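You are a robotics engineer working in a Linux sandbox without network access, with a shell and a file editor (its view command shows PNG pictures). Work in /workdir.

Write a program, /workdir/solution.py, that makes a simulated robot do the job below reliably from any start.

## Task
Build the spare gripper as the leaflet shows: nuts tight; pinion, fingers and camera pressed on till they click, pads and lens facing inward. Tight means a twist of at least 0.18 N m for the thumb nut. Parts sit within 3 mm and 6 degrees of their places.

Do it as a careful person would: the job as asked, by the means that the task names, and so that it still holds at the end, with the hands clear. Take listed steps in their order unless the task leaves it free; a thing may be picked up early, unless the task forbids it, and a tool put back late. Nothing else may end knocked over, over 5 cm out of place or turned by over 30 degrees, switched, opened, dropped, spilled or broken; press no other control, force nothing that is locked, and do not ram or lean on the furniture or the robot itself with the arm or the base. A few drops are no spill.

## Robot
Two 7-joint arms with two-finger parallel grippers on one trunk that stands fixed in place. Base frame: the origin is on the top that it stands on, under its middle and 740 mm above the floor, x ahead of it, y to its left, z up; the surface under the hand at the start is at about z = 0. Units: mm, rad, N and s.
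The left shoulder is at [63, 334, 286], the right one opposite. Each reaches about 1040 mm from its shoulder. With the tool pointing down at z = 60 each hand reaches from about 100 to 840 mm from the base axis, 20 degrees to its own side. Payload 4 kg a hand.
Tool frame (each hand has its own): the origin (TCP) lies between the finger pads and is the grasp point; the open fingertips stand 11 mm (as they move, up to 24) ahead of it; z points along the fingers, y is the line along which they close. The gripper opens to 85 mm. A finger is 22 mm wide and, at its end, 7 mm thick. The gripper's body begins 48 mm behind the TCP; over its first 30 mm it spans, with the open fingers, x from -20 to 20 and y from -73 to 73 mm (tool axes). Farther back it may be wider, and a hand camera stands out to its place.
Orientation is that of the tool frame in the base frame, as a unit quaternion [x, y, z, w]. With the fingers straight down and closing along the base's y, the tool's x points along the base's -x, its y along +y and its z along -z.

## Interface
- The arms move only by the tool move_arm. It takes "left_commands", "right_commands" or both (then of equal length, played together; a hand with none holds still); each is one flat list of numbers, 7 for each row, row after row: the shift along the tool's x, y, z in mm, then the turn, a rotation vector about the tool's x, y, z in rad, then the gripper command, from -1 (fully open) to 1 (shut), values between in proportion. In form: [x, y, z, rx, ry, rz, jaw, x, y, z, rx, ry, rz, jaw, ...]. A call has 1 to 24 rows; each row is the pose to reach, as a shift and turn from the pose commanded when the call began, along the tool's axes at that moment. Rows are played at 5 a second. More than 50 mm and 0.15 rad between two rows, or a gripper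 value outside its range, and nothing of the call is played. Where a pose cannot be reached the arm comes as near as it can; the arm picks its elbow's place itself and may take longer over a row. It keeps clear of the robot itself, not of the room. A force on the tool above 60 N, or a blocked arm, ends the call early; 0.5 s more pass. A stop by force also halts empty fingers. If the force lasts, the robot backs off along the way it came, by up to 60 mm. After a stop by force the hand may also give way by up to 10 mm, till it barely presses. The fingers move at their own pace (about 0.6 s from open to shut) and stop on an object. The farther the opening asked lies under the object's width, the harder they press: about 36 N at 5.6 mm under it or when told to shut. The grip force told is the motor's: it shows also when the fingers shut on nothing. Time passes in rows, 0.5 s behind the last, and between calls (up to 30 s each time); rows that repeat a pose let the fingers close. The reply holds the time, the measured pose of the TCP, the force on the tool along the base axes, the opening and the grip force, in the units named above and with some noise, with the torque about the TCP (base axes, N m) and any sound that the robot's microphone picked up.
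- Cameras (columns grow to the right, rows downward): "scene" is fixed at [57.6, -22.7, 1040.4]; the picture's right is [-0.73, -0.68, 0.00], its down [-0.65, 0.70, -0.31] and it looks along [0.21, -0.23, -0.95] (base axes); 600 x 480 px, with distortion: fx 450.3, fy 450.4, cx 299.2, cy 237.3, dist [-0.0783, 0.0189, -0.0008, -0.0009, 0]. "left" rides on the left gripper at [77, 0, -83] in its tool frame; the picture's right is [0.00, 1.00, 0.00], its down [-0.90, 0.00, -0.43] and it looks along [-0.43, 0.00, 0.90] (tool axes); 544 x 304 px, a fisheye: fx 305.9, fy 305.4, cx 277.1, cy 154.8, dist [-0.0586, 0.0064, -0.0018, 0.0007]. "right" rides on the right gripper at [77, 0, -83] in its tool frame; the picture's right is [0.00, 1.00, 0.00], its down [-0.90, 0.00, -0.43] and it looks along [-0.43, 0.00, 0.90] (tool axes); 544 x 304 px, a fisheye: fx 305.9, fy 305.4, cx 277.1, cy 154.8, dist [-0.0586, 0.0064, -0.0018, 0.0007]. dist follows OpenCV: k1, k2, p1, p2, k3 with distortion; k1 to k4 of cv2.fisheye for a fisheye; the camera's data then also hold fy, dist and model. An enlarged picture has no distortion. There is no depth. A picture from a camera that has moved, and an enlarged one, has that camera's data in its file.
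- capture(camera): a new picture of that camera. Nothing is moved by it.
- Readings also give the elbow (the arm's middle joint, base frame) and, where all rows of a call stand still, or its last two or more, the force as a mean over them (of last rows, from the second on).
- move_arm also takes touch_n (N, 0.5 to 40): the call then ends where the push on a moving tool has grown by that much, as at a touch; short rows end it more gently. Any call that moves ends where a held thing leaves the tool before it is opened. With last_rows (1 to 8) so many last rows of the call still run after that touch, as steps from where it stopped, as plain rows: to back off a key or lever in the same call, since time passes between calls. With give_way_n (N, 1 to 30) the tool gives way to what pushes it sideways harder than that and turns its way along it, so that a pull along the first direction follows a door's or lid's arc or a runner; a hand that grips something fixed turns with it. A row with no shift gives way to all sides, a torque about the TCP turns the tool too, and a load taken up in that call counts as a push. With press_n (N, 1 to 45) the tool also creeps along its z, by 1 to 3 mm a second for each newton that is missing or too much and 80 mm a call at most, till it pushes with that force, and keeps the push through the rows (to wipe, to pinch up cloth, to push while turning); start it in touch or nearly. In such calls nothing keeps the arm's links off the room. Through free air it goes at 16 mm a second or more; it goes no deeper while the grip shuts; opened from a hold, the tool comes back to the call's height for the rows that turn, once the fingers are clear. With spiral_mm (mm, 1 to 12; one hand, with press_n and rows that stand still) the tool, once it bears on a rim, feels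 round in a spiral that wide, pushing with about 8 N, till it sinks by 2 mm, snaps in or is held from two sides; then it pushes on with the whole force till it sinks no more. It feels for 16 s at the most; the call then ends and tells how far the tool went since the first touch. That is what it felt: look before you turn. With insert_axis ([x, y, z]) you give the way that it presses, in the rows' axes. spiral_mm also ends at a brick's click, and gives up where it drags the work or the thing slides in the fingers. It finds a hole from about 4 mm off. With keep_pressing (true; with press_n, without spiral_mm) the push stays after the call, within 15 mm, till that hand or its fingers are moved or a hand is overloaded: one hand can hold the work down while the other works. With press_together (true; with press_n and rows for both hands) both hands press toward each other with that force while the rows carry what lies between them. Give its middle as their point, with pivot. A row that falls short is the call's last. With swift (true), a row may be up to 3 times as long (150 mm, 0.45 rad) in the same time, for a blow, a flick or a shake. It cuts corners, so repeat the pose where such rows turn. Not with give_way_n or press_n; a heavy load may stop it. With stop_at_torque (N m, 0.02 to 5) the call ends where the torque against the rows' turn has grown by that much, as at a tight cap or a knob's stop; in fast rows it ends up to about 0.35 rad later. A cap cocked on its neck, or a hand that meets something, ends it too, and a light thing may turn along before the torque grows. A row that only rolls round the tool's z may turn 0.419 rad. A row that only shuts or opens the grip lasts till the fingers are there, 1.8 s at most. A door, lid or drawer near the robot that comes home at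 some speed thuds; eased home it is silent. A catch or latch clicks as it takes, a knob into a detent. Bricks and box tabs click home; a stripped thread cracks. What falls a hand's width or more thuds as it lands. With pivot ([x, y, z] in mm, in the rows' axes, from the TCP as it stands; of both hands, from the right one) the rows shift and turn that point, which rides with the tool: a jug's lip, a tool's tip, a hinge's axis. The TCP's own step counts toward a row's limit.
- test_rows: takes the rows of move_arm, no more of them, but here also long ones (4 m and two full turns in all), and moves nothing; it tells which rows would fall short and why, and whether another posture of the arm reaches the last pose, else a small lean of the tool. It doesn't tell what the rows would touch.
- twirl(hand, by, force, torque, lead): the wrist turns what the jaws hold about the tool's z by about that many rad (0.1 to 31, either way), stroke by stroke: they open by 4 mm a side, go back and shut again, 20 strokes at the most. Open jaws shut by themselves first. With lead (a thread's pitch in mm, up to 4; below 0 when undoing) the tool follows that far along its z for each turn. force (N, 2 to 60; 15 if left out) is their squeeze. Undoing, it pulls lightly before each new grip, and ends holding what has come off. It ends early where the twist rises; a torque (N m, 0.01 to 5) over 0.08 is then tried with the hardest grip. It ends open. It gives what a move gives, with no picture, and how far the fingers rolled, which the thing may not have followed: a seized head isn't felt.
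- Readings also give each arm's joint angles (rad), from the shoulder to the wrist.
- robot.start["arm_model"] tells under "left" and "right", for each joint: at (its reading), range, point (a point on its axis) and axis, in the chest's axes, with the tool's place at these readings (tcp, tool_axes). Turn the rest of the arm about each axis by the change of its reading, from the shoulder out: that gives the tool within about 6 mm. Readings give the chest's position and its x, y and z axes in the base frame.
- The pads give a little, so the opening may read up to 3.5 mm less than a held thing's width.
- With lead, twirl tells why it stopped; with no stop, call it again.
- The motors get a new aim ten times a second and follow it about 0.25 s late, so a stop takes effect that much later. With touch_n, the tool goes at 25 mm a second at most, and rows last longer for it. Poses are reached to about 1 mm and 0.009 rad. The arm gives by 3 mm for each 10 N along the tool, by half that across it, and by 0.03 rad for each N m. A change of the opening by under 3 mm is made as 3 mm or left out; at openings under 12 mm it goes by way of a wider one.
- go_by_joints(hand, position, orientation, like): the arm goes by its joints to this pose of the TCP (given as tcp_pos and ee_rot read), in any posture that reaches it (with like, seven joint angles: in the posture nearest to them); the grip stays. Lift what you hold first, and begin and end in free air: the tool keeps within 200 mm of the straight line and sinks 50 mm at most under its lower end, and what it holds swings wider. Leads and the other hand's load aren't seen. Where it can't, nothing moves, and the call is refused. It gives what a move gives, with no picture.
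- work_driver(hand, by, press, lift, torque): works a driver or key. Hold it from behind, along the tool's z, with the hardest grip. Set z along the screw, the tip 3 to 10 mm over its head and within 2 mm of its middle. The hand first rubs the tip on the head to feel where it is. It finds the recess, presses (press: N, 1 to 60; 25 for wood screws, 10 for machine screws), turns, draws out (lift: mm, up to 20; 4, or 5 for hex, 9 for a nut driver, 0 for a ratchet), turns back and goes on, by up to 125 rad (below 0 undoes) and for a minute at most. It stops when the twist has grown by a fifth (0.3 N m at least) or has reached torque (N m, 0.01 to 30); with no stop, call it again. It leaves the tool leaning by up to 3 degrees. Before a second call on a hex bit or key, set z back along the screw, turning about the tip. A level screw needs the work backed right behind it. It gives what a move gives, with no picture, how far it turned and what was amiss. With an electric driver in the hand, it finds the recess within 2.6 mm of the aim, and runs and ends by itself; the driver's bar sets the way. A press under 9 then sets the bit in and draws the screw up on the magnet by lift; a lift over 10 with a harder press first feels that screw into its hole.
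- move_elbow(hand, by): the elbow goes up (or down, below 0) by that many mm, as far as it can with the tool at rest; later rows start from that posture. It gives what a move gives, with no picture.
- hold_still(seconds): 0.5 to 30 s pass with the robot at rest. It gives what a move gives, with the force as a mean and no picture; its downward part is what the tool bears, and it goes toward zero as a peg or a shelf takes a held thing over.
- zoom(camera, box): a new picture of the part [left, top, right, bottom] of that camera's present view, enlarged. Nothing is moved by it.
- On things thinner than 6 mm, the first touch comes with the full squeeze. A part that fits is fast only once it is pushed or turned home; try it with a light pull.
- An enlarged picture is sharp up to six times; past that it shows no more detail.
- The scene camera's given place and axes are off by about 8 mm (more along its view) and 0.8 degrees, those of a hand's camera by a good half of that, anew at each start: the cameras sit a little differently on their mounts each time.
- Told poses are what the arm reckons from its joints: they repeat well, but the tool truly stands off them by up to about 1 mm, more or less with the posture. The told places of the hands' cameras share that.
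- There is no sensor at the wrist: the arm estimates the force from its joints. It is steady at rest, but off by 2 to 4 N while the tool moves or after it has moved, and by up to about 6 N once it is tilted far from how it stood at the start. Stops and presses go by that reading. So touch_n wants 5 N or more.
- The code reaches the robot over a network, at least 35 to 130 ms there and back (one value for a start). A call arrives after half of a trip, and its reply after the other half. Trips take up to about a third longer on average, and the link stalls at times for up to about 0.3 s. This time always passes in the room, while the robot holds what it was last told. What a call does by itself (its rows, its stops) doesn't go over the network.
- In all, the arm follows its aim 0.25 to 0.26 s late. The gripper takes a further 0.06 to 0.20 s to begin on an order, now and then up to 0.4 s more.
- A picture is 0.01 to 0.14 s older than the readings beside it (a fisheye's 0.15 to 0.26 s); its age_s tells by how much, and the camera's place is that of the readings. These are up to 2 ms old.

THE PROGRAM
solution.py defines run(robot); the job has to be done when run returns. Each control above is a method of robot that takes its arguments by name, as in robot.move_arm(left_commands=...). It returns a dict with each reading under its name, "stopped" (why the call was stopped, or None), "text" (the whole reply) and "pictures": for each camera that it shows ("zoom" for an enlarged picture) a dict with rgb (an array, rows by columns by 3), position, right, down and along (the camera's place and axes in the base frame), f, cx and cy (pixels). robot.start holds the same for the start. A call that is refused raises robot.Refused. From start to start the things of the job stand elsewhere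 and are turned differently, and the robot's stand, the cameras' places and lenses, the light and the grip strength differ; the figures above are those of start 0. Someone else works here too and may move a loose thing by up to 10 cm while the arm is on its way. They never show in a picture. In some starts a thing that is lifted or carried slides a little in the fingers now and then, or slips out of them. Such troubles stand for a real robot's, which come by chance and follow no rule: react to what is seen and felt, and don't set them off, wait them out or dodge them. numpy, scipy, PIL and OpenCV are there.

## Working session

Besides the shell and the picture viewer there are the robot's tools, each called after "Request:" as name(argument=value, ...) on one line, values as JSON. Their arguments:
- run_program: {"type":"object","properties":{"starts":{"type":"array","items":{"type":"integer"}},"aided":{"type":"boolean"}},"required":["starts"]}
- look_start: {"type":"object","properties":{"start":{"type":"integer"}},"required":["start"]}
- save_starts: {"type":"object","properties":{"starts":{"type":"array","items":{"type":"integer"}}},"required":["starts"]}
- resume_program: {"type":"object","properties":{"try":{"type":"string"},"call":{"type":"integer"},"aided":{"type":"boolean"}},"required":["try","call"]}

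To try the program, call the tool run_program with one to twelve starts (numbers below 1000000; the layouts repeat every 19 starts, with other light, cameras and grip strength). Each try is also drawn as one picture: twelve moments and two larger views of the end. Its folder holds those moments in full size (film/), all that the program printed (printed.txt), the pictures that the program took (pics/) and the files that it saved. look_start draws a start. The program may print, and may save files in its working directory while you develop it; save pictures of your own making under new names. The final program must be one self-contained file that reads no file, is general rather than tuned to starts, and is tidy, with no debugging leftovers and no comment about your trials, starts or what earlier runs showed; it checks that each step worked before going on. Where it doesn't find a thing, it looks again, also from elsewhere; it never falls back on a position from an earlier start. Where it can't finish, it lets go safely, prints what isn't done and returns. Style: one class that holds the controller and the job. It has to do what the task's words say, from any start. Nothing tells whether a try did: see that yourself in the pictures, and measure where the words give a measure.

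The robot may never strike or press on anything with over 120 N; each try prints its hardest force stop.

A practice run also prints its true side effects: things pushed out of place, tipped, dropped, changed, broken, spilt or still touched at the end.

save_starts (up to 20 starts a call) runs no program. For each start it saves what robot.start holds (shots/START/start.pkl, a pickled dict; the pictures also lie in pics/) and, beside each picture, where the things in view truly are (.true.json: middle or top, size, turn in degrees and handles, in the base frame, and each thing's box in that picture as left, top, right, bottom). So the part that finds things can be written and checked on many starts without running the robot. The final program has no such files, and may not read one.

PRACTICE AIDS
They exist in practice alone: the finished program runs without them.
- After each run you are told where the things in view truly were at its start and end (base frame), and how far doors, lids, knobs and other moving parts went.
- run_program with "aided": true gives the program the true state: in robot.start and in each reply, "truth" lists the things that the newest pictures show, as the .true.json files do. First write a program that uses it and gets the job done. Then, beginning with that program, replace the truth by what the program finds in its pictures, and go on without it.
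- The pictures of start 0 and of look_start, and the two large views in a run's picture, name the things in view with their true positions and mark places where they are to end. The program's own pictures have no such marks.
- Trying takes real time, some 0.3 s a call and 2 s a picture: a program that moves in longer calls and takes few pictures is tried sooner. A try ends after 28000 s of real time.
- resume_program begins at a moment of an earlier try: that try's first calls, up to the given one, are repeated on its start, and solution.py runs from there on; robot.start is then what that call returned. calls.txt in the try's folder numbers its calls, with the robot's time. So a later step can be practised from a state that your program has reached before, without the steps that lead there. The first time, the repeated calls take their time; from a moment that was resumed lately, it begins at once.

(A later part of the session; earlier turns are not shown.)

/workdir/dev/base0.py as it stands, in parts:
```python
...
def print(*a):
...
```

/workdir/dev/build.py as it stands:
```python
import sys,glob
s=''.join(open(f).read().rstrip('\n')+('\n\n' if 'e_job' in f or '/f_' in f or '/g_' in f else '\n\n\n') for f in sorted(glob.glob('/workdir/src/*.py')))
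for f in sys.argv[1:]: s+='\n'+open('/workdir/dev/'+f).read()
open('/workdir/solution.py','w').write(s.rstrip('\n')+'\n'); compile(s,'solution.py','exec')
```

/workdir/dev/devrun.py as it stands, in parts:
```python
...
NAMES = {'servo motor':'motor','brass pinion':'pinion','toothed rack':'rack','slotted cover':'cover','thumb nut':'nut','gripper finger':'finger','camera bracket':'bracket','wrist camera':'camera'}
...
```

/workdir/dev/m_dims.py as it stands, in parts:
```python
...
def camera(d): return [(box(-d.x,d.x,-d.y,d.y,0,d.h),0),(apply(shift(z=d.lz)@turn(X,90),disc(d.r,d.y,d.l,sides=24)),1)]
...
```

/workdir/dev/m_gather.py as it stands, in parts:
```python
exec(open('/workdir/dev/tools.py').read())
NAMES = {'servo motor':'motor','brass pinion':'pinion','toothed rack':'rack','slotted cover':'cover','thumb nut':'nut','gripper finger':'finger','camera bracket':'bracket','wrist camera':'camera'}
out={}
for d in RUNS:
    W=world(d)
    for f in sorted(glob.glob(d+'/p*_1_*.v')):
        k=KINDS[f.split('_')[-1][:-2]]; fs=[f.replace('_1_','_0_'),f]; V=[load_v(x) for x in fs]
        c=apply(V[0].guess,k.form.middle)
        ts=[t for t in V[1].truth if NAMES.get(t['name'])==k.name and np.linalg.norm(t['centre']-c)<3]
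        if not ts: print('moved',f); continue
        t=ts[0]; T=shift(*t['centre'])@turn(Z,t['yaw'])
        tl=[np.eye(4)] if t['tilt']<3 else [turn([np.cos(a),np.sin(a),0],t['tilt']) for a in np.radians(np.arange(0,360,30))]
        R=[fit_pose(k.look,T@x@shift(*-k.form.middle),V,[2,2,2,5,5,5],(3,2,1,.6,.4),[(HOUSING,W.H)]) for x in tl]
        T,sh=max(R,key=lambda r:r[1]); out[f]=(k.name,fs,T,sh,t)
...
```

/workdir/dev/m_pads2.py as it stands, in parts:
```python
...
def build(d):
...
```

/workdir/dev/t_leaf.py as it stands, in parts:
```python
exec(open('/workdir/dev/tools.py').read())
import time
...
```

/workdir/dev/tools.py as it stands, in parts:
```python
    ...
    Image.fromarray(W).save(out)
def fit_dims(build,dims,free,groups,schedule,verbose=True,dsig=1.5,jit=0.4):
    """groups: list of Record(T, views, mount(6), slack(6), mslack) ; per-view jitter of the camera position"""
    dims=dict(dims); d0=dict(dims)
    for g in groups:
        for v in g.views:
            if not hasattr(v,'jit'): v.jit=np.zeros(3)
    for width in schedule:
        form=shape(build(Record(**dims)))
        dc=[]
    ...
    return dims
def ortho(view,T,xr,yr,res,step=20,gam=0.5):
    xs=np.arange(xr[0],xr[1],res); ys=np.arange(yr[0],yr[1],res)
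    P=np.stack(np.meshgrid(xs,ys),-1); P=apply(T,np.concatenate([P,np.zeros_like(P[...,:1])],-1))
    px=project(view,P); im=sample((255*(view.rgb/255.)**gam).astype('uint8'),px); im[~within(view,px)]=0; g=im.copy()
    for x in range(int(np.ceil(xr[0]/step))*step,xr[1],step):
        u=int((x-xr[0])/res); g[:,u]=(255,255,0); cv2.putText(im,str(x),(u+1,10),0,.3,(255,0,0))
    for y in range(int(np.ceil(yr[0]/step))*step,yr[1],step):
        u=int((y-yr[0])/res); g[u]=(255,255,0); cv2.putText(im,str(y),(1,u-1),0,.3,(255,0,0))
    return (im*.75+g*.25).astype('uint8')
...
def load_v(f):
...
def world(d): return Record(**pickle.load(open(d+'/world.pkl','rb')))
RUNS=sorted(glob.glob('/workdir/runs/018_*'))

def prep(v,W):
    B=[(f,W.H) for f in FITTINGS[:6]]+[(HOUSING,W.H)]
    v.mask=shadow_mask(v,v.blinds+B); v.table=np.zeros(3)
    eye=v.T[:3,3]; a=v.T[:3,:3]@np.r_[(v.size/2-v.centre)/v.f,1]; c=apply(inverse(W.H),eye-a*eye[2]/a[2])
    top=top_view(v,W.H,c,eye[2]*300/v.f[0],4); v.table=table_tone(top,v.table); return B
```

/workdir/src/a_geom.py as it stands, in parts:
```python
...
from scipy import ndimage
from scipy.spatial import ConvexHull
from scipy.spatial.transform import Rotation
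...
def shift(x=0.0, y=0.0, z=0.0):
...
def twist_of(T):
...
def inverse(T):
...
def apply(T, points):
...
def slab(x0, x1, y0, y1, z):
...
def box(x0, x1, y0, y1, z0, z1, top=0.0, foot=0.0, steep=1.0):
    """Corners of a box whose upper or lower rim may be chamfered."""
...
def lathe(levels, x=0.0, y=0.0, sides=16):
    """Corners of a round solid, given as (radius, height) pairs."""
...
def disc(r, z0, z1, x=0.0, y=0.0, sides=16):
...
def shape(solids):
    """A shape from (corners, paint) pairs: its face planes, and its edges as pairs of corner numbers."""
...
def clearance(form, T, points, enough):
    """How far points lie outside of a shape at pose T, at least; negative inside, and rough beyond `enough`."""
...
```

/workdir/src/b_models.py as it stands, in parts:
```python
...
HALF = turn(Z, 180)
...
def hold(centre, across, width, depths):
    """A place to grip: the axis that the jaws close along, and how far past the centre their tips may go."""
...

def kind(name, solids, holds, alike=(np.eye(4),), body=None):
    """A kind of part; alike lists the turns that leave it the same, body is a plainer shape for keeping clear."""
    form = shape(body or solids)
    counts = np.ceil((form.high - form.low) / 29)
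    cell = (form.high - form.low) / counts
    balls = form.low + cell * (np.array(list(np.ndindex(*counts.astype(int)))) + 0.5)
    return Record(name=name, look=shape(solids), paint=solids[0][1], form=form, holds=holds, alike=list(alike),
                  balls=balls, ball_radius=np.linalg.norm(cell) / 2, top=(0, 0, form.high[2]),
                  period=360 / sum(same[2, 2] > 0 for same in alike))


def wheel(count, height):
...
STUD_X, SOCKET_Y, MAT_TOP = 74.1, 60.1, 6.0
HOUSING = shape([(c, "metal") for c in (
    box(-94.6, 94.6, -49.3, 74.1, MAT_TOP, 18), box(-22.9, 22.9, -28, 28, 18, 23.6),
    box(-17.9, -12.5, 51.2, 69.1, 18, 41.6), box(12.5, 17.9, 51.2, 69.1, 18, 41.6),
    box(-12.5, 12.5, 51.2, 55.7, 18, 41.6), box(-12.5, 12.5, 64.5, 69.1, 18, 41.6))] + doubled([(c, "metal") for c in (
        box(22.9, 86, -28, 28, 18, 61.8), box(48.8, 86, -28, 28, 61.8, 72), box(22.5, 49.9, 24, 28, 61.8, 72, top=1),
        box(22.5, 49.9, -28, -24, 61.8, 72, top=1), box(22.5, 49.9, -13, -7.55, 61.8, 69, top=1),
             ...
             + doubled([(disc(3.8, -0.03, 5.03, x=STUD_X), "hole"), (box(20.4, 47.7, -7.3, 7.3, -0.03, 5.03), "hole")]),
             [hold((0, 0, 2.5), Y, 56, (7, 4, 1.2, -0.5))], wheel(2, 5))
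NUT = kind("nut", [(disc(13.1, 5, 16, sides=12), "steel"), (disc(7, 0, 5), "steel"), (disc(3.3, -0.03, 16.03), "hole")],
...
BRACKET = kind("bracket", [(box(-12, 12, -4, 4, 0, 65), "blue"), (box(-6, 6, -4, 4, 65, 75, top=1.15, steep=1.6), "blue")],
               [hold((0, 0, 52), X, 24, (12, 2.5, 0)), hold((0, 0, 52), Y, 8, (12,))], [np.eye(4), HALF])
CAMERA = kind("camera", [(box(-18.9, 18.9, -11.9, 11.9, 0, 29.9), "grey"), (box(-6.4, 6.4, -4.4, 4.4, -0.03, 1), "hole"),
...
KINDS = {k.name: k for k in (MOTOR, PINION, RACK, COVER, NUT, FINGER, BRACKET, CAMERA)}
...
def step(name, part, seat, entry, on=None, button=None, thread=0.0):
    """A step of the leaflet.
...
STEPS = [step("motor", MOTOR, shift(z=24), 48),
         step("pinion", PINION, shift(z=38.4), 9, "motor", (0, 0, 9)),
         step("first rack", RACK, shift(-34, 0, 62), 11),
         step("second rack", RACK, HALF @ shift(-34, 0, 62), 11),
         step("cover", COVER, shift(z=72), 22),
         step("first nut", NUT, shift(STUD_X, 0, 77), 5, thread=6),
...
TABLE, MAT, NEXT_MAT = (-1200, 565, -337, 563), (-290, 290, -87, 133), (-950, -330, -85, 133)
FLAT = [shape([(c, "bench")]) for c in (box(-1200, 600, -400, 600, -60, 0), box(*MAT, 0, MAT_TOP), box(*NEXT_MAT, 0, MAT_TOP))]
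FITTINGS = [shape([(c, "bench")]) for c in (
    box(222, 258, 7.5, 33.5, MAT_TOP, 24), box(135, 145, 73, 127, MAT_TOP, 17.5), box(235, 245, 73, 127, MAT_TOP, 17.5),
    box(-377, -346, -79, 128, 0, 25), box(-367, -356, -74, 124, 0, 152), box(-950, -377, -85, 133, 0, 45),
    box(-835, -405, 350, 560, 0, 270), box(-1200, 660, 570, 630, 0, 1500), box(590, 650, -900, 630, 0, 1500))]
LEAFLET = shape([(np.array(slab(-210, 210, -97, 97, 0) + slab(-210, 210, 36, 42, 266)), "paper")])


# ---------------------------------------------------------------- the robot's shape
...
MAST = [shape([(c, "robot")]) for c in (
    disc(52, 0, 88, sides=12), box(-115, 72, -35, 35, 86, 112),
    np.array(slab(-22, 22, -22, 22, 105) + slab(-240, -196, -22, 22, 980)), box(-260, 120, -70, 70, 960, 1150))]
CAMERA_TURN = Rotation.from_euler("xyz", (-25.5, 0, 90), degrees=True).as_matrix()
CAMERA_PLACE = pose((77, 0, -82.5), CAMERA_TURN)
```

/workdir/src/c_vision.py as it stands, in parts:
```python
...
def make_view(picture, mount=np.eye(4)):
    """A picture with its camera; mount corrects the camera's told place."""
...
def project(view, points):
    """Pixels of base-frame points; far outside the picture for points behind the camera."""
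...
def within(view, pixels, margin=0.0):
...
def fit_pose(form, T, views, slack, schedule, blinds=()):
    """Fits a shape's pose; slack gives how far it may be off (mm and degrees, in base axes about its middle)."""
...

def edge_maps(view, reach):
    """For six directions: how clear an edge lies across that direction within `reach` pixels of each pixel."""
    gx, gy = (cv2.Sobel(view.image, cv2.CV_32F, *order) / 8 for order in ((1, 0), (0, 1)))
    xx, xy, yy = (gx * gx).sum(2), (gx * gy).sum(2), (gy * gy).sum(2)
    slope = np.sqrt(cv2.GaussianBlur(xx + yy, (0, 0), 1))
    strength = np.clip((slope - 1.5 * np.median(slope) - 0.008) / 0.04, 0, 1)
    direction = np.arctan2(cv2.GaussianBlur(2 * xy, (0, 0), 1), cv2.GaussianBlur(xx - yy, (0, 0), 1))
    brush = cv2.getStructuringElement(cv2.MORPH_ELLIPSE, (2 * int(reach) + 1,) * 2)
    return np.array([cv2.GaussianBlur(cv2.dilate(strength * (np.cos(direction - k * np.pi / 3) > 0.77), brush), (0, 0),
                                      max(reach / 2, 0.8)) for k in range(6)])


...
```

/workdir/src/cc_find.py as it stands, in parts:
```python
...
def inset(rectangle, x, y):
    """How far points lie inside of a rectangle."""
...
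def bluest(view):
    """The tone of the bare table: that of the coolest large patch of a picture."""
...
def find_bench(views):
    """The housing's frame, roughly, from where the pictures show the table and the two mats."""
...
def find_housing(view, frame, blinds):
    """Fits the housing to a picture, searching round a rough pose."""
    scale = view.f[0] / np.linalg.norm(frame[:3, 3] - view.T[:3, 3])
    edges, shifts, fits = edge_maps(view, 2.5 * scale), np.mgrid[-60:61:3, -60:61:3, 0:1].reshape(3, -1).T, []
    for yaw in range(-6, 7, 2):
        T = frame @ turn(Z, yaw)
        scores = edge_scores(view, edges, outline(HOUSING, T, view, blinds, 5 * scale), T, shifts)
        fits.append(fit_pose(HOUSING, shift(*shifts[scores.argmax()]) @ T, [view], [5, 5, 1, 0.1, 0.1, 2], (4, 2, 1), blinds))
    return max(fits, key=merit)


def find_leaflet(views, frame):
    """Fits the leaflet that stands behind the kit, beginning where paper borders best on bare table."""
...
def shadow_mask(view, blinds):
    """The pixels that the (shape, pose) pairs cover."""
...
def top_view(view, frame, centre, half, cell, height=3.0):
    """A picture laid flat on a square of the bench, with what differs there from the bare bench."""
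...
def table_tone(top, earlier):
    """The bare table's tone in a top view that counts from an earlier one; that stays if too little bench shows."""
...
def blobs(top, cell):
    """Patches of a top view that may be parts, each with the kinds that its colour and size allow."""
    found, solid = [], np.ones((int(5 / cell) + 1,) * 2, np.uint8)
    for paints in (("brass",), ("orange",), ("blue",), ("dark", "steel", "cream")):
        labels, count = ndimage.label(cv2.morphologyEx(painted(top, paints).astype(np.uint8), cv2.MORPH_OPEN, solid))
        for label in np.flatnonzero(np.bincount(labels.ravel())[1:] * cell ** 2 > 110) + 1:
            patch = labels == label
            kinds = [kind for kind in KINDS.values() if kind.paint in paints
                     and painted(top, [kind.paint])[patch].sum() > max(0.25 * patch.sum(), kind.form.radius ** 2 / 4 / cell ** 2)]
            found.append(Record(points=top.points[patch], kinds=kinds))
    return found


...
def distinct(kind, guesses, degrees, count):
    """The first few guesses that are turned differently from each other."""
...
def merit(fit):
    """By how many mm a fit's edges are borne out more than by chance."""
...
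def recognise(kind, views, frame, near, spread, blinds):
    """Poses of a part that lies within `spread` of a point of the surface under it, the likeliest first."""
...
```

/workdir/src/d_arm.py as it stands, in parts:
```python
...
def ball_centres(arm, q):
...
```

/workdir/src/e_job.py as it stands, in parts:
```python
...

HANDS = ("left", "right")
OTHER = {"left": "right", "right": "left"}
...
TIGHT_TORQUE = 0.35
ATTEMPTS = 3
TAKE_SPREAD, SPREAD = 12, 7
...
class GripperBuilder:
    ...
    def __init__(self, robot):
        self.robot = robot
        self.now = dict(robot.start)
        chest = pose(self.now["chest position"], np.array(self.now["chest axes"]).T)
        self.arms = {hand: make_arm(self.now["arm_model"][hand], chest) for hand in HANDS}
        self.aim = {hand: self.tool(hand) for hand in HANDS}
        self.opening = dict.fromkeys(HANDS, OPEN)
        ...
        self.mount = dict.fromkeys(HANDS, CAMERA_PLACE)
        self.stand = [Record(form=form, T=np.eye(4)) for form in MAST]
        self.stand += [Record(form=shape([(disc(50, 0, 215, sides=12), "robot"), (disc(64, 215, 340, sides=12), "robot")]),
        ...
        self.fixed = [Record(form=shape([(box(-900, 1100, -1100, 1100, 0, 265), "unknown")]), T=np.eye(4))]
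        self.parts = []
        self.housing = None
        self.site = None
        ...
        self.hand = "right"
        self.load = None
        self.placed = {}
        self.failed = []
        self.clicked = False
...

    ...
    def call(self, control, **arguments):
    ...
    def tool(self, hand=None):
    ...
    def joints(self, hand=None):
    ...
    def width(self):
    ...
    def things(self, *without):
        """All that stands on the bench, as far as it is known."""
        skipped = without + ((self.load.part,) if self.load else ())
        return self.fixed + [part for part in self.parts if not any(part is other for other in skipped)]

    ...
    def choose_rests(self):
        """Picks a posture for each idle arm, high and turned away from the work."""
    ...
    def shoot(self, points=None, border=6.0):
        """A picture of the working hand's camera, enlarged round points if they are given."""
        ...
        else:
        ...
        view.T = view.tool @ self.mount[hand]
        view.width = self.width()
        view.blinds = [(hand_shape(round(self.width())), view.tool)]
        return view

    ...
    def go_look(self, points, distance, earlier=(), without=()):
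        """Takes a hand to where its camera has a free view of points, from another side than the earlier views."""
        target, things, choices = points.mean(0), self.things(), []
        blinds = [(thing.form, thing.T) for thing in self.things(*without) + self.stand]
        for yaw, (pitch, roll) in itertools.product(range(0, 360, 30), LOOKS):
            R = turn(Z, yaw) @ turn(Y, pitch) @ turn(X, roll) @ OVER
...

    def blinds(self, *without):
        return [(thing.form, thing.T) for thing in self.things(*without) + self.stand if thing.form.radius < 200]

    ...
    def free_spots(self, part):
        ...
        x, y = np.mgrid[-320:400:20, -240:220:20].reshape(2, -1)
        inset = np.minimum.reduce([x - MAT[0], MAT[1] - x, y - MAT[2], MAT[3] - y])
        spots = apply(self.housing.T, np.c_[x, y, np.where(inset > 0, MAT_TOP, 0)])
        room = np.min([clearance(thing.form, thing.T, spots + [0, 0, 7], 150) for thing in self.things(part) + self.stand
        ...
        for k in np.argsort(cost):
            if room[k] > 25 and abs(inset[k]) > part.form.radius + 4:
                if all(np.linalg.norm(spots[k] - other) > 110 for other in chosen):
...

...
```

View /tmp/a.png

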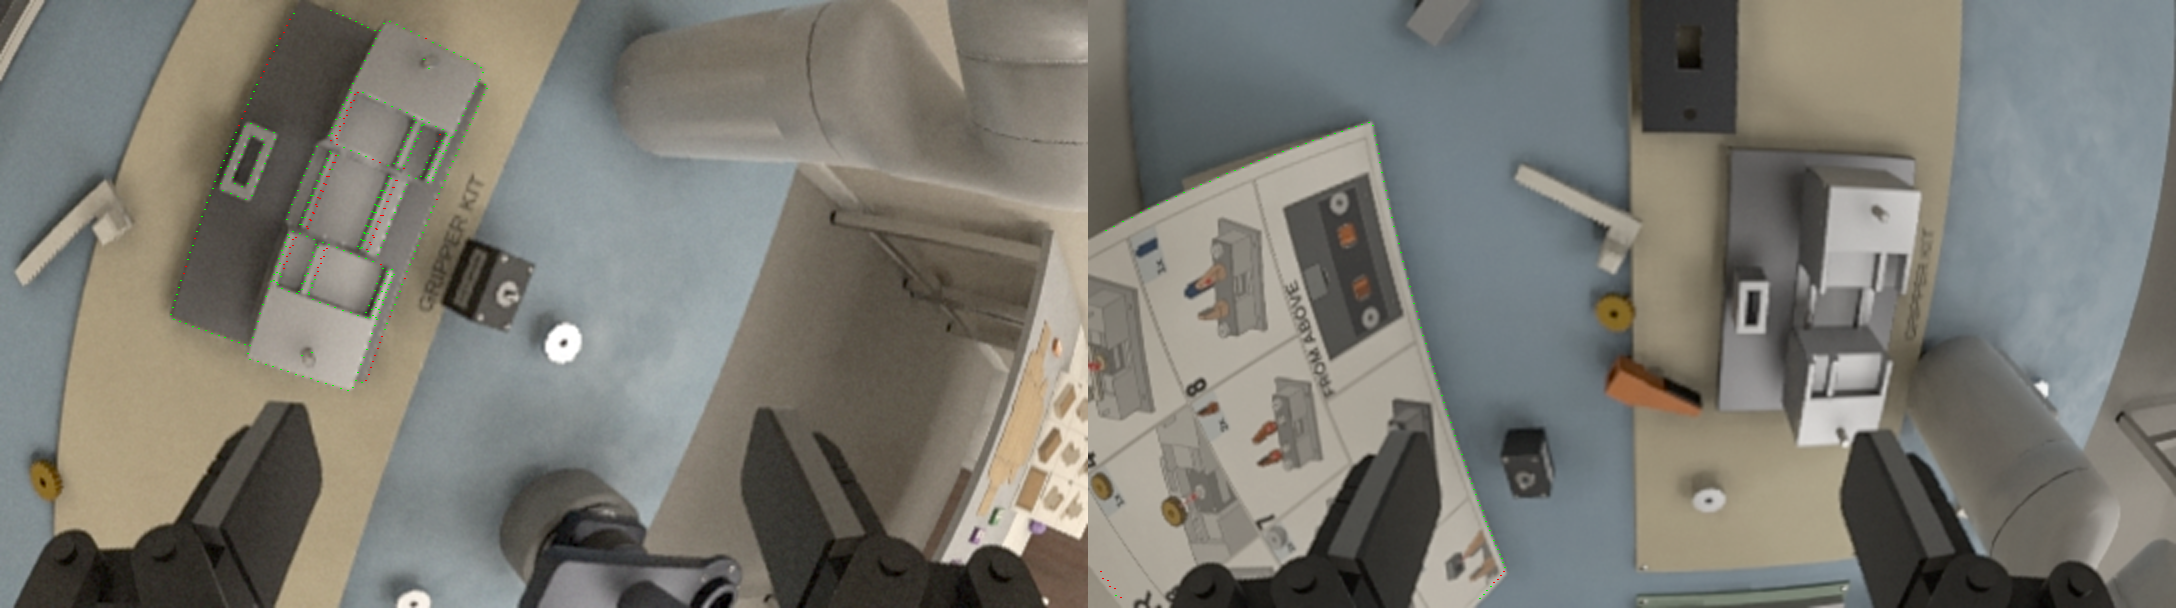

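```bash
cd /workdir && python - <<'E'
p='src/cc_find.py'; s=open(p).read()
s=s.replace("[5, 5, 1, 0.1, 0.1, 2], (4, 2, 1), blinds))","[5, 5, 1, 0.1, 0.1, 2],\n                             (5, 4, 3, 2, 1), blinds))")
open(p,'w').write(s)
p='dev/tools.py'; s=open(p).read()
s=s[:s.index('def fit_dims')]+s[s.index('def ortho'):]
s=s[:s.index('def prep')]+'''NAMES = {'servo motor':'motor','brass pinion':'pinion','toothed rack':'rack','slotted cover':'cover','thumb nut':'nut','gripper finger':'finger','camera bracket':'bracket','wrist camera':'camera'}
def tw(T): s=twist_of(T); return np.r_[s[:3],np.degrees(s[3:])]
BALL=shape([(lathe([(30,-58),(62,-24),(62,24),(30,58)],sides=8),'robot')])
def prep(v,W):
    B=[(f,W.H) for f in FITTINGS]+[(HOUSING,W.H)]+[(f,np.eye(4)) for f in MAST]
    B+=[(shape([(disc(50, 0, 215, sides=12), "robot"), (disc(64, 215, 340, sides=12), "robot")]),shift(*a.shoulder[:2])) for a in W.arms.values()]
    if hasattr(W,'leaflet'): B.append((LEAFLET,W.leaflet))
    A=[(BALL,shift(*c)) for h in W.arms for c in ball_centres(W.arms[h],v.joints[h][None])[0][:(7 if h==v.hand else None)]]
    v.mask=shadow_mask(v,v.blinds+B+A); v.table=np.zeros(3)
    eye=v.T[:3,3]; a=v.T[:3,:3]@np.r_[(v.size/2-v.centre)/v.f,1]; c=apply(inverse(W.H),eye-a*eye[2]/a[2])
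    top=top_view(v,W.H,c,eye[2]*300/v.f[0],4); v.table=table_tone(top,v.table); v.spot=c; return B
'''
open(p,'w').write(s)
E
cat > dev/t_blob.py <<'E'
exec(open('/workdir/dev/tools.py').read())
import time
ims=[]; tot=miss=false=0
for d in RUNS:
    W=world(d); V=[load_v(f) for f in sorted(glob.glob(d+'/s*_wide.v'))]; W.leaflet=find_leaflet(V,W.H).T; out=[]
    for v in V:
        B=prep(v,W); t=time.time(); top=top_view(v,W.H,v.spot,300,2); bl=blobs(top,2); used=set()
        for t in v.truth:
            if t['name'] not in NAMES: continue
            k=KINDS[NAMES[t['name']]]; c=np.array(t['centre']); e=v.T[:3,3]; g=e+(c-e)*(3-e[2])/(c[2]-e[2])
            ds=np.linalg.norm(top.points-g,axis=2); i=np.unravel_index(ds.argmin(),ds.shape)
            hit=[j for j,b in enumerate(bl) if np.linalg.norm(b.points-g,axis=1).min()<k.form.radius*.6]; used|=set(hit)
            if ds[i]>3 or top.known[ds<k.form.radius*.7].mean()<.7: continue
            tot+=1
            if not any(k in bl[j].kinds for j in hit): miss+=1; out.append('MISS %s %s %s'%(v.name[-9:-7],k.name,[[x.name for x in bl[j].kinds] for j in hit]))
        F=[b for j,b in enumerate(bl) if j not in used and b.kinds]; false+=len(F)
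        if F: out.append(v.name[-9:-7]+':'+' '.join(str(apply(inverse(W.H),b.points.mean(0))[:2].round().astype(int).tolist())+str(len(b.points)*4) for b in F))
    print(d[-2:],*out)
print(tot,miss,false)
E
sed -i 's/if not any(k in bl\[j\].kinds for j in hit)/if not any(k is x for j in hit for x in bl[j].kinds)/' dev/t_blob.py; python dev/t_blob.py 2>&1 | cut -c1-900
```

```text
19 MISS s3 camera [['motor', 'nut']] s3:[345, -21]120 [103, 97]2012 [257, 98]1436 MISS s4 camera [['motor', 'rack', 'nut']] s4:[114, 92]2112 [265, 94]1864
20 MISS s1 camera [['motor', 'rack', 'nut']] s1:[125, 109]1076 [278, 108]1912 MISS s2 camera [['rack', 'nut']] s2:[116, 105]1852 MISS s3 camera [['rack', 'nut']] s3:[120, 100]1400 [268, 95]1748 MISS s4 camera [['motor', 'rack', 'nut']] s4:[126, 93]1056 [282, 95]1916 MISS s5 rack [['nut'], ['nut'], ['nut']] s5:[8, 203]316
21 s1:[280, 108]1888 [126, 111]1140 s2:[117, 102]1512 MISS s3 camera [['motor', 'rack', 'nut']] s3:[122, 85]1144 [267, 90]1948 s4:[19, -176]644 [126, 92]920 [279, 93]1480
22 s1:[119, 105]1632 s2:[110, 102]2020 [261, 104]1824 MISS s3 camera [['rack', 'nut']] s3:[118, 98]1580 [268, 94]1752 s4:[116, 98]1892
23 s0:[-166, -102]408 MISS s1 camera [['motor', 'rack', 'nut']] s1:[-37, -190]364
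24 s0:[-13, 144]304 MISS s1 nut [] MISS s3 camera [['motor', 'rack', 'nut']] MISS s4 camera [['motor', 'rack', 'nut']]
27 MISS s1 camera [['motor', 'rack', 'nut']] s1:[-33, -192]336 s2:[301, -137]316 [137, 149]160 s3:[125, 97]444 MISS s4 camera [['motor', 'rack', 'nut']]
28 s1:[126, 94]504 MISS s2 camera [['motor', 'nut']] s2:[120, 110]1624 [271, 108]1568 MISS s3 camera [['motor', 'rack', 'nut']] s3:[119, 101]1560 [267, 99]1696 s4:[116, 90]2052 [269, 112]520 s5:[-389, 242]364
30 s3:[109, 93]2180 [262, 92]1864 s4:[128, 91]968 [282, 95]1592 [-36, 122]228
31 MISS s1 camera [['rack', 'nut']] s1:[-166, 34]620 [-199, 54]188 MISS s2 camera [['motor', 'rack', 'nut']] s2:[-7, -211]132 [261, 121]1640 s3:[111, 104]1840 [260, 104]1700 s4:[-196, 21]168 [117, 98]1924
199 19 55
```

```bash
cd /workdir && python - <<'E'
def sub(p, a, b, n=1):
    s=open(p).read(); assert a in s, (p, a); open(p,'w').write(s.replace(a,b,n))
# ---- models
p='src/b_models.py'
sub(p,'''def kind(name, solids, holds, alike=(np.eye(4),), body=None):
    """A kind of part; alike lists the turns that leave it the same, body is a plainer shape for keeping clear."""''',
'''def kind(name, solids, holds, alike=(np.eye(4),), body=None, floors=(3,)):
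    """A kind of part.

    alike lists the turns that leave it the same, body is a plainer shape for keeping clear, and floors are the
    heights that it may lie at: on the bench, or in a stand of its own.
    """''')
sub(p,"period=360 / sum(same[2, 2] > 0 for same in alike))","period=360 / sum(same[2, 2] > 0 for same in alike), floors=floors)")
sub(p,"[hold((0, 0, 2.5), Y, 56, (7, 4, 1.2, -0.5))], wheel(2, 5))","[hold((0, 0, 2.5), Y, 56, (7, 4, 1.2, -0.5))], wheel(2, 5), floors=(18, 3))")
sub(p,"hold((0, 0, 52), Y, 8, (12,))], [np.eye(4), HALF])","hold((0, 0, 52), Y, 8, (12,))], [np.eye(4), HALF],\n               floors=(9, 3))")
s=open(p).read(); a=s.index('FLAT = ['); b=s.index('LEAFLET = ')
s=s[:a]+'''BOUNDS = [shape([(c, "bench")]) for c in (
    box(-1200, 600, -400, 600, -60, 0), box(*MAT, 0, MAT_TOP), box(*NEXT_MAT, 0, MAT_TOP),
    box(-1200, 660, 570, 630, 0, 1500), box(590, 650, -900, 630, 0, 1500))]
RAILS = shape([(box(x, x + 10, 73, 127, MAT_TOP, 17.5), "bench") for x in (135, 235)])
FITTINGS = [shape([(c, "bench")]) for c in (
    box(222, 258, 7.5, 33.5, MAT_TOP, 24), box(-377, -346, -79, 128, 0, 25), box(-367, -356, -74, 124, 0, 152),
    box(-950, -377, -85, 133, 0, 45), box(-835, -405, 350, 560, 0, 270))]
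'''+s[b:]
s=s.replace('''(36, 42, 266)), "paper")])''','XX')
s=s.replace('''slab(-210, 210, 36, 42, 266)), "paper")])
''','''slab(-210, 210, 36, 42, 266)), "paper")])
ROUND_LEAFLET = shape([(np.array(slab(-218, 218, -102, 105, 0) + slab(-218, 218, 31, 50, 272)), "paper")])
''')
s=s.replace('CAMERA_TURN = ','''PEDESTAL = shape([(disc(50, 0, 215, sides=12), "robot"), (disc(64, 215, 340, sides=12), "robot")])
LIMB = shape([(lathe([(30, -58), (62, -24), (62, 24), (30, 58)], sides=8), "robot")])
CAMERA_TURN = ''',1)
open(p,'w').write(s)
sub('src/cc_find.py','("dark", "steel", "cream")','("dark", "grey", "steel", "cream")')
sub('src/c_vision.py','\n\n\n\n\ndef edge_maps','\n\n\ndef edge_maps')
# ---- class, part 1
p='src/e_job.py'
s=open(p).read(); a=s.index('        self.stand = [Record(form=form'); b=s.index('        self.parts = []')
s=s[:a]+'''        self.table = {hand: bluest(self.lenses[hand]) for hand in HANDS}
        self.stand = [Record(form=form, T=np.eye(4)) for form in MAST]
        self.stand += [Record(form=PEDESTAL, T=shift(*arm.shoulder[:2])) for arm in self.arms.values()]
        self.bounds = []
        self.fixed = []
'''+s[b:]
s=s.replace("return self.fixed + [part for part in self.parts if not any(part is other for other in skipped)]",
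 "return [thing for thing in self.bounds + self.fixed + self.parts if not among(thing, skipped)]")
s=s.replace('''HANDS = ("left", "right")''','''def among(thing, things):
    return any(thing is other for other in things)


HANDS = ("left", "right")''',1)
s=s.replace('ATTEMPTS = 3','ATTEMPTS = 8')
s=s.replace('''        view.width = self.width()
''','''        view.hand, view.width, view.joints = hand, self.width(), {h: self.joints(h) for h in HANDS}
''')
s=s.replace("        blinds = [(thing.form, thing.T) for thing in self.things(*without) + self.stand]\n","        blinds = self.blinds(*without)\n")
s=s.replace('''        return [(thing.form, thing.T) for thing in self.things(*without) + self.stand if thing.form.radius < 200]''',
'''        """The shapes and poses of all that may hide something from a camera."""
        return [(thing.form, thing.T) for thing in self.things(*without, *self.bounds) + self.stand]''')
s=s.replace('''        inset = np.minimum.reduce([x - MAT[0], MAT[1] - x, y - MAT[2], MAT[3] - y])
        spots = apply(self.housing.T, np.c_[x, y, np.where(inset > 0, MAT_TOP, 0)])''','''        on_mat = inset(MAT, x, y)
        spots = apply(self.housing.T, np.c_[x, y, np.where(on_mat > 0, MAT_TOP, 0)])''').replace("abs(inset[k])","abs(on_mat[k])")
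open(p,'w').write(s)
E
cat > src/ef_look.py <<'E'
    # ------------------------------------------------------------ finding the bench and the parts

    def settle(self):
        self.call("hold_still", seconds=0.5)

    def refine(self, thing, T, views, slack, schedule):
        """A thing's pose as pictures show it, with the share of its edges that they bear out."""
        blinds = self.blinds(thing)
        if self.load:
            blinds.append((self.load.part.form, self.tool() @ inverse(self.load.grip)))
        return fit_pose(thing.kind.look if hasattr(thing, "kind") else thing.form, T, views, slack, schedule, blinds)

    def inspect(self, points, distance, without, views=(), count=2):
        """Adds pictures of some points, each from another side."""
        views = list(views)
        for _ in range(count):
            self.go_look(points, distance, views, without)
            self.settle()
            views.append(self.shoot(points, 25))
        return views

    def lay_out(self, frame, keep_out):
        """Takes the bench to stand round a pose of the housing, with a space that the arms keep out of."""
        self.housing, self.site = Record(form=HOUSING, T=frame), frame
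        self.bounds = [Record(form=form, T=frame) for form in BOUNDS + [shape([(keep_out, "unknown")])]]
        self.fixed = [self.housing] + [Record(form=form, T=frame) for form in FITTINGS + [RAILS]]

    def find_kit(self):
        """Finds the housing and the leaflet, at first from high above all that stands on the bench."""
        views = [make_view(picture) for picture in self.robot.start["pictures"].values()]
        close, everywhere = [], box(-1200, 600, -400, 600, 0, 265)
        for _ in range(5):
            self.lay_out(find_bench(views + close), everywhere)
            self.choose_rests()
            self.go_look(apply(self.site, HOUSING.corners), 430, close, (self.housing,))
            self.settle()
            close.append(self.shoot())
            fit = find_housing(close[-1], self.site, self.blinds(self.housing))
            if fit.share > 0.68:
                break
        else:
            raise RuntimeError("the housing was not found")
        self.lay_out(fit.T, box(-360, 380, 210, 560, 0, 270))
        views = []
        for _ in range(3):
            self.go_look(apply(self.site, slab(-150, 150, 250, 330, 0)), 430, views)
            self.settle()
            views.append(self.shoot())
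            leaflet = find_leaflet(close + views, self.site)
            if leaflet.share > 0.62 and leaflet.length > 900:
                self.bounds.pop()
                self.fixed.append(Record(form=ROUND_LEAFLET, T=leaflet.T))
                break
        views = self.inspect(apply(self.site, HOUSING.corners), 300, (self.housing,))
        self.site = self.housing.T = self.refine(self.housing, self.site, views, [3, 3, 2, 0.1, 0.1, 2], (4, 3, 2, 1, 0.6)).T
        self.choose_rests()

    def lay_flat(self, view, without=()):
        """Masks all known things in a picture and takes the table's tone from the rest; gives its top view."""
        limbs = [(LIMB, shift(*centre)) for hand, q in view.joints.items()
                 for centre in ball_centres(self.arms[hand], q[None])[0, :7 if hand == view.hand else None]]
        blinds = [(form, T) for form, T in self.blinds(*without) if form is not RAILS]
        view.mask, view.table = shadow_mask(view, view.blinds + limbs + blinds), self.table[view.hand]
        eye, ray = view.T[:3, 3], view.T[:3, :3] @ np.r_[(view.size / 2 - view.centre) / view.f, 1]
        centre, half = apply(inverse(self.site), eye - ray * eye[2] / ray[2]), min(eye[2] * 300 / view.f[0], 320)
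        view.table = self.table[view.hand] = table_tone(top_view(view, self.site, centre, half, 4), view.table)
        return top_view(view, self.site, centre, half, 2)

    def identify(self, kinds, views, near, spread, without=()):
        """Fits of these kinds of part to what pictures show about a point, the likeliest first."""
        fits = []
        for view in views:
            self.lay_flat(view, without)
        for kind in kinds:
            for floor in kind.floors:
                found = recognise(kind, views, self.site, np.r_[near[:2], floor], spread, self.blinds(*without))
                fits += [Record(**vars(fit), kind=kind) for fit in found]
        return sorted(fits, key=merit, reverse=True)

    def loose(self, kind):
        return [part for part in self.parts if part.kind is kind and not among(part, self.placed.values())]

    def lacking(self, kinds):
        """Whether fewer parts of one of these kinds are known than the leaflet needs."""
        return any(sum(part.kind is kind for part in self.parts) < sum(step.kind is kind for step in STEPS) for kind in kinds)

    def forget(self, part):
        self.parts = [other for other in self.parts if other is not part]
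        self.lost_at = apply(part.T, part.form.middle)

    def spot_parts(self, view):
        """Adds the parts that a wide picture shows and that aren't known yet; gives the points that it has shown."""
        tried = []
        while True:
            top = self.lay_flat(view)
            patches = [patch for patch in blobs(top, 2) if self.lacking(patch.kinds)
                       and all(np.linalg.norm(patch.points.mean(0) - centre) > 12 for centre in tried)]
            if not patches:
                return top.points[ndimage.minimum_filter(within(view, project(view, top.points)), 15) & top.known]
            patch = max(patches, key=lambda patch: len(patch.points))
            tried.append(patch.points.mean(0))
            close = self.shoot(patch.points, 20)
            near = tried[-1] + (view.T[:3, 3] - tried[-1]) * 12 / view.T[2, 3]
            spread = 15 + np.linalg.norm(patch.points - tried[-1], axis=1).max() / 2
            fits = self.identify(patch.kinds, [close], near, spread)
            if fits and fits[0].share > FAIR_SHARE:
                self.parts.append(Record(kind=fits[0].kind, form=fits[0].kind.form, T=fits[0].T, regrips=0, tries=0))

    def survey(self, kinds, near):
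        """Looks over the bench, beginning near a point, till all parts of these kinds are known."""
        x, y = np.mgrid[-440:480:20, -320:380:20].reshape(2, -1)
        cells = apply(self.site, np.c_[x, y, np.full(len(x), 8)])
        cells = cells[np.min([clearance(thing.form, thing.T, cells, 20) for thing in self.fixed + self.stand], 0) > 10]
        looks, views = np.zeros(len(cells)), []
        while self.lacking(kinds) and len(views) < 20:
            costs = ndimage_free_mean(cells, looks) + np.linalg.norm(cells - near, axis=1) / 500
            patch = np.linalg.norm(cells - cells[costs.argmin()], axis=1) < 150
            self.go_look(cells[patch], 380, [view for view in views if within(view, project(view, cells[patch])).mean() > 0.6])
            self.settle()
            views.append(self.shoot())
            seen = cKDTree(self.spot_parts(views[-1])).query(cells)[0] < 8
            looks += np.maximum(seen, 0.4 * patch)

    def locate(self, step):
        """A loose part for a step, measured from two sides, or from more where its pose is in doubt."""
        for _ in range(4):
            if not self.loose(step.kind):
                self.survey([step.kind], self.lost_at)
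            if not self.loose(step.kind):
                break
            part = min(self.loose(step.kind), key=lambda part: part.tries)
            views, points = [], apply(part.T, part.form.corners)
            for count in (2, 1):
                views = self.inspect(points, 190 + part.form.radius, (part,), views, count)
                fits = self.identify([part.kind], views, points.mean(0), 25, (part,))
                fits.append(self.refine(part, part.T, views, [4, 4, 4, 6, 6, 6], (4, 3, 2, 1, 0.7, 0.4)))
                best, *others = distinct(part.kind, sorted(fits, key=merit, reverse=True), 20, 2)
                doubt = any(merit(fit) > 0.9 * merit(best) for fit in others)
                if best.share < 0.55 or best.share > FAIR_SHARE + 0.04 and not doubt:
                    break
            if best.share > FAIR_SHARE:
                part.T = best.T
                part.tries += 1
                return part
            self.forget(part)
        raise RuntimeError(f"no {step.kind.name} was found")
E
python - <<'E'
def sub(p, a, b, n=1):
    s=open(p).read(); assert a in s, (p, a); open(p,'w').write(s.replace(a,b,n))
p='/workdir/src/ef_look.py'
sub(p,"        looks, views = np.zeros(len(cells)), []\n","        around = np.linalg.norm(cells[:, None] - cells, axis=2) < 150\n        looks, views = np.zeros(len(cells)), []\n")
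sub(p,'''            costs = ndimage_free_mean(cells, looks) + np.linalg.norm(cells - near, axis=1) / 500
            patch = np.linalg.norm(cells - cells[costs.argmin()], axis=1) < 150
''','''            patch = around[(around @ (np.exp(-np.linalg.norm(cells - near, axis=1) / 200) * 0.08 ** looks)).argmax()]
''')
sub('/workdir/src/a_geom.py','from scipy.spatial import ConvexHull','from scipy.spatial import ConvexHull, cKDTree')
sub('/workdir/src/e_job.py','ATTEMPTS = 8','ATTEMPTS = 8\nFAIR_SHARE = 0.64')
sub('/workdir/src/e_job.py','        self.load = None\n','        self.load = None\n        self.lost_at = np.zeros(3)\n')
sub('/workdir/dev/build.py',"'e_job' in f or","'e_job' in f or 'ef_' in f or")
E
```

```text
(no output)
```

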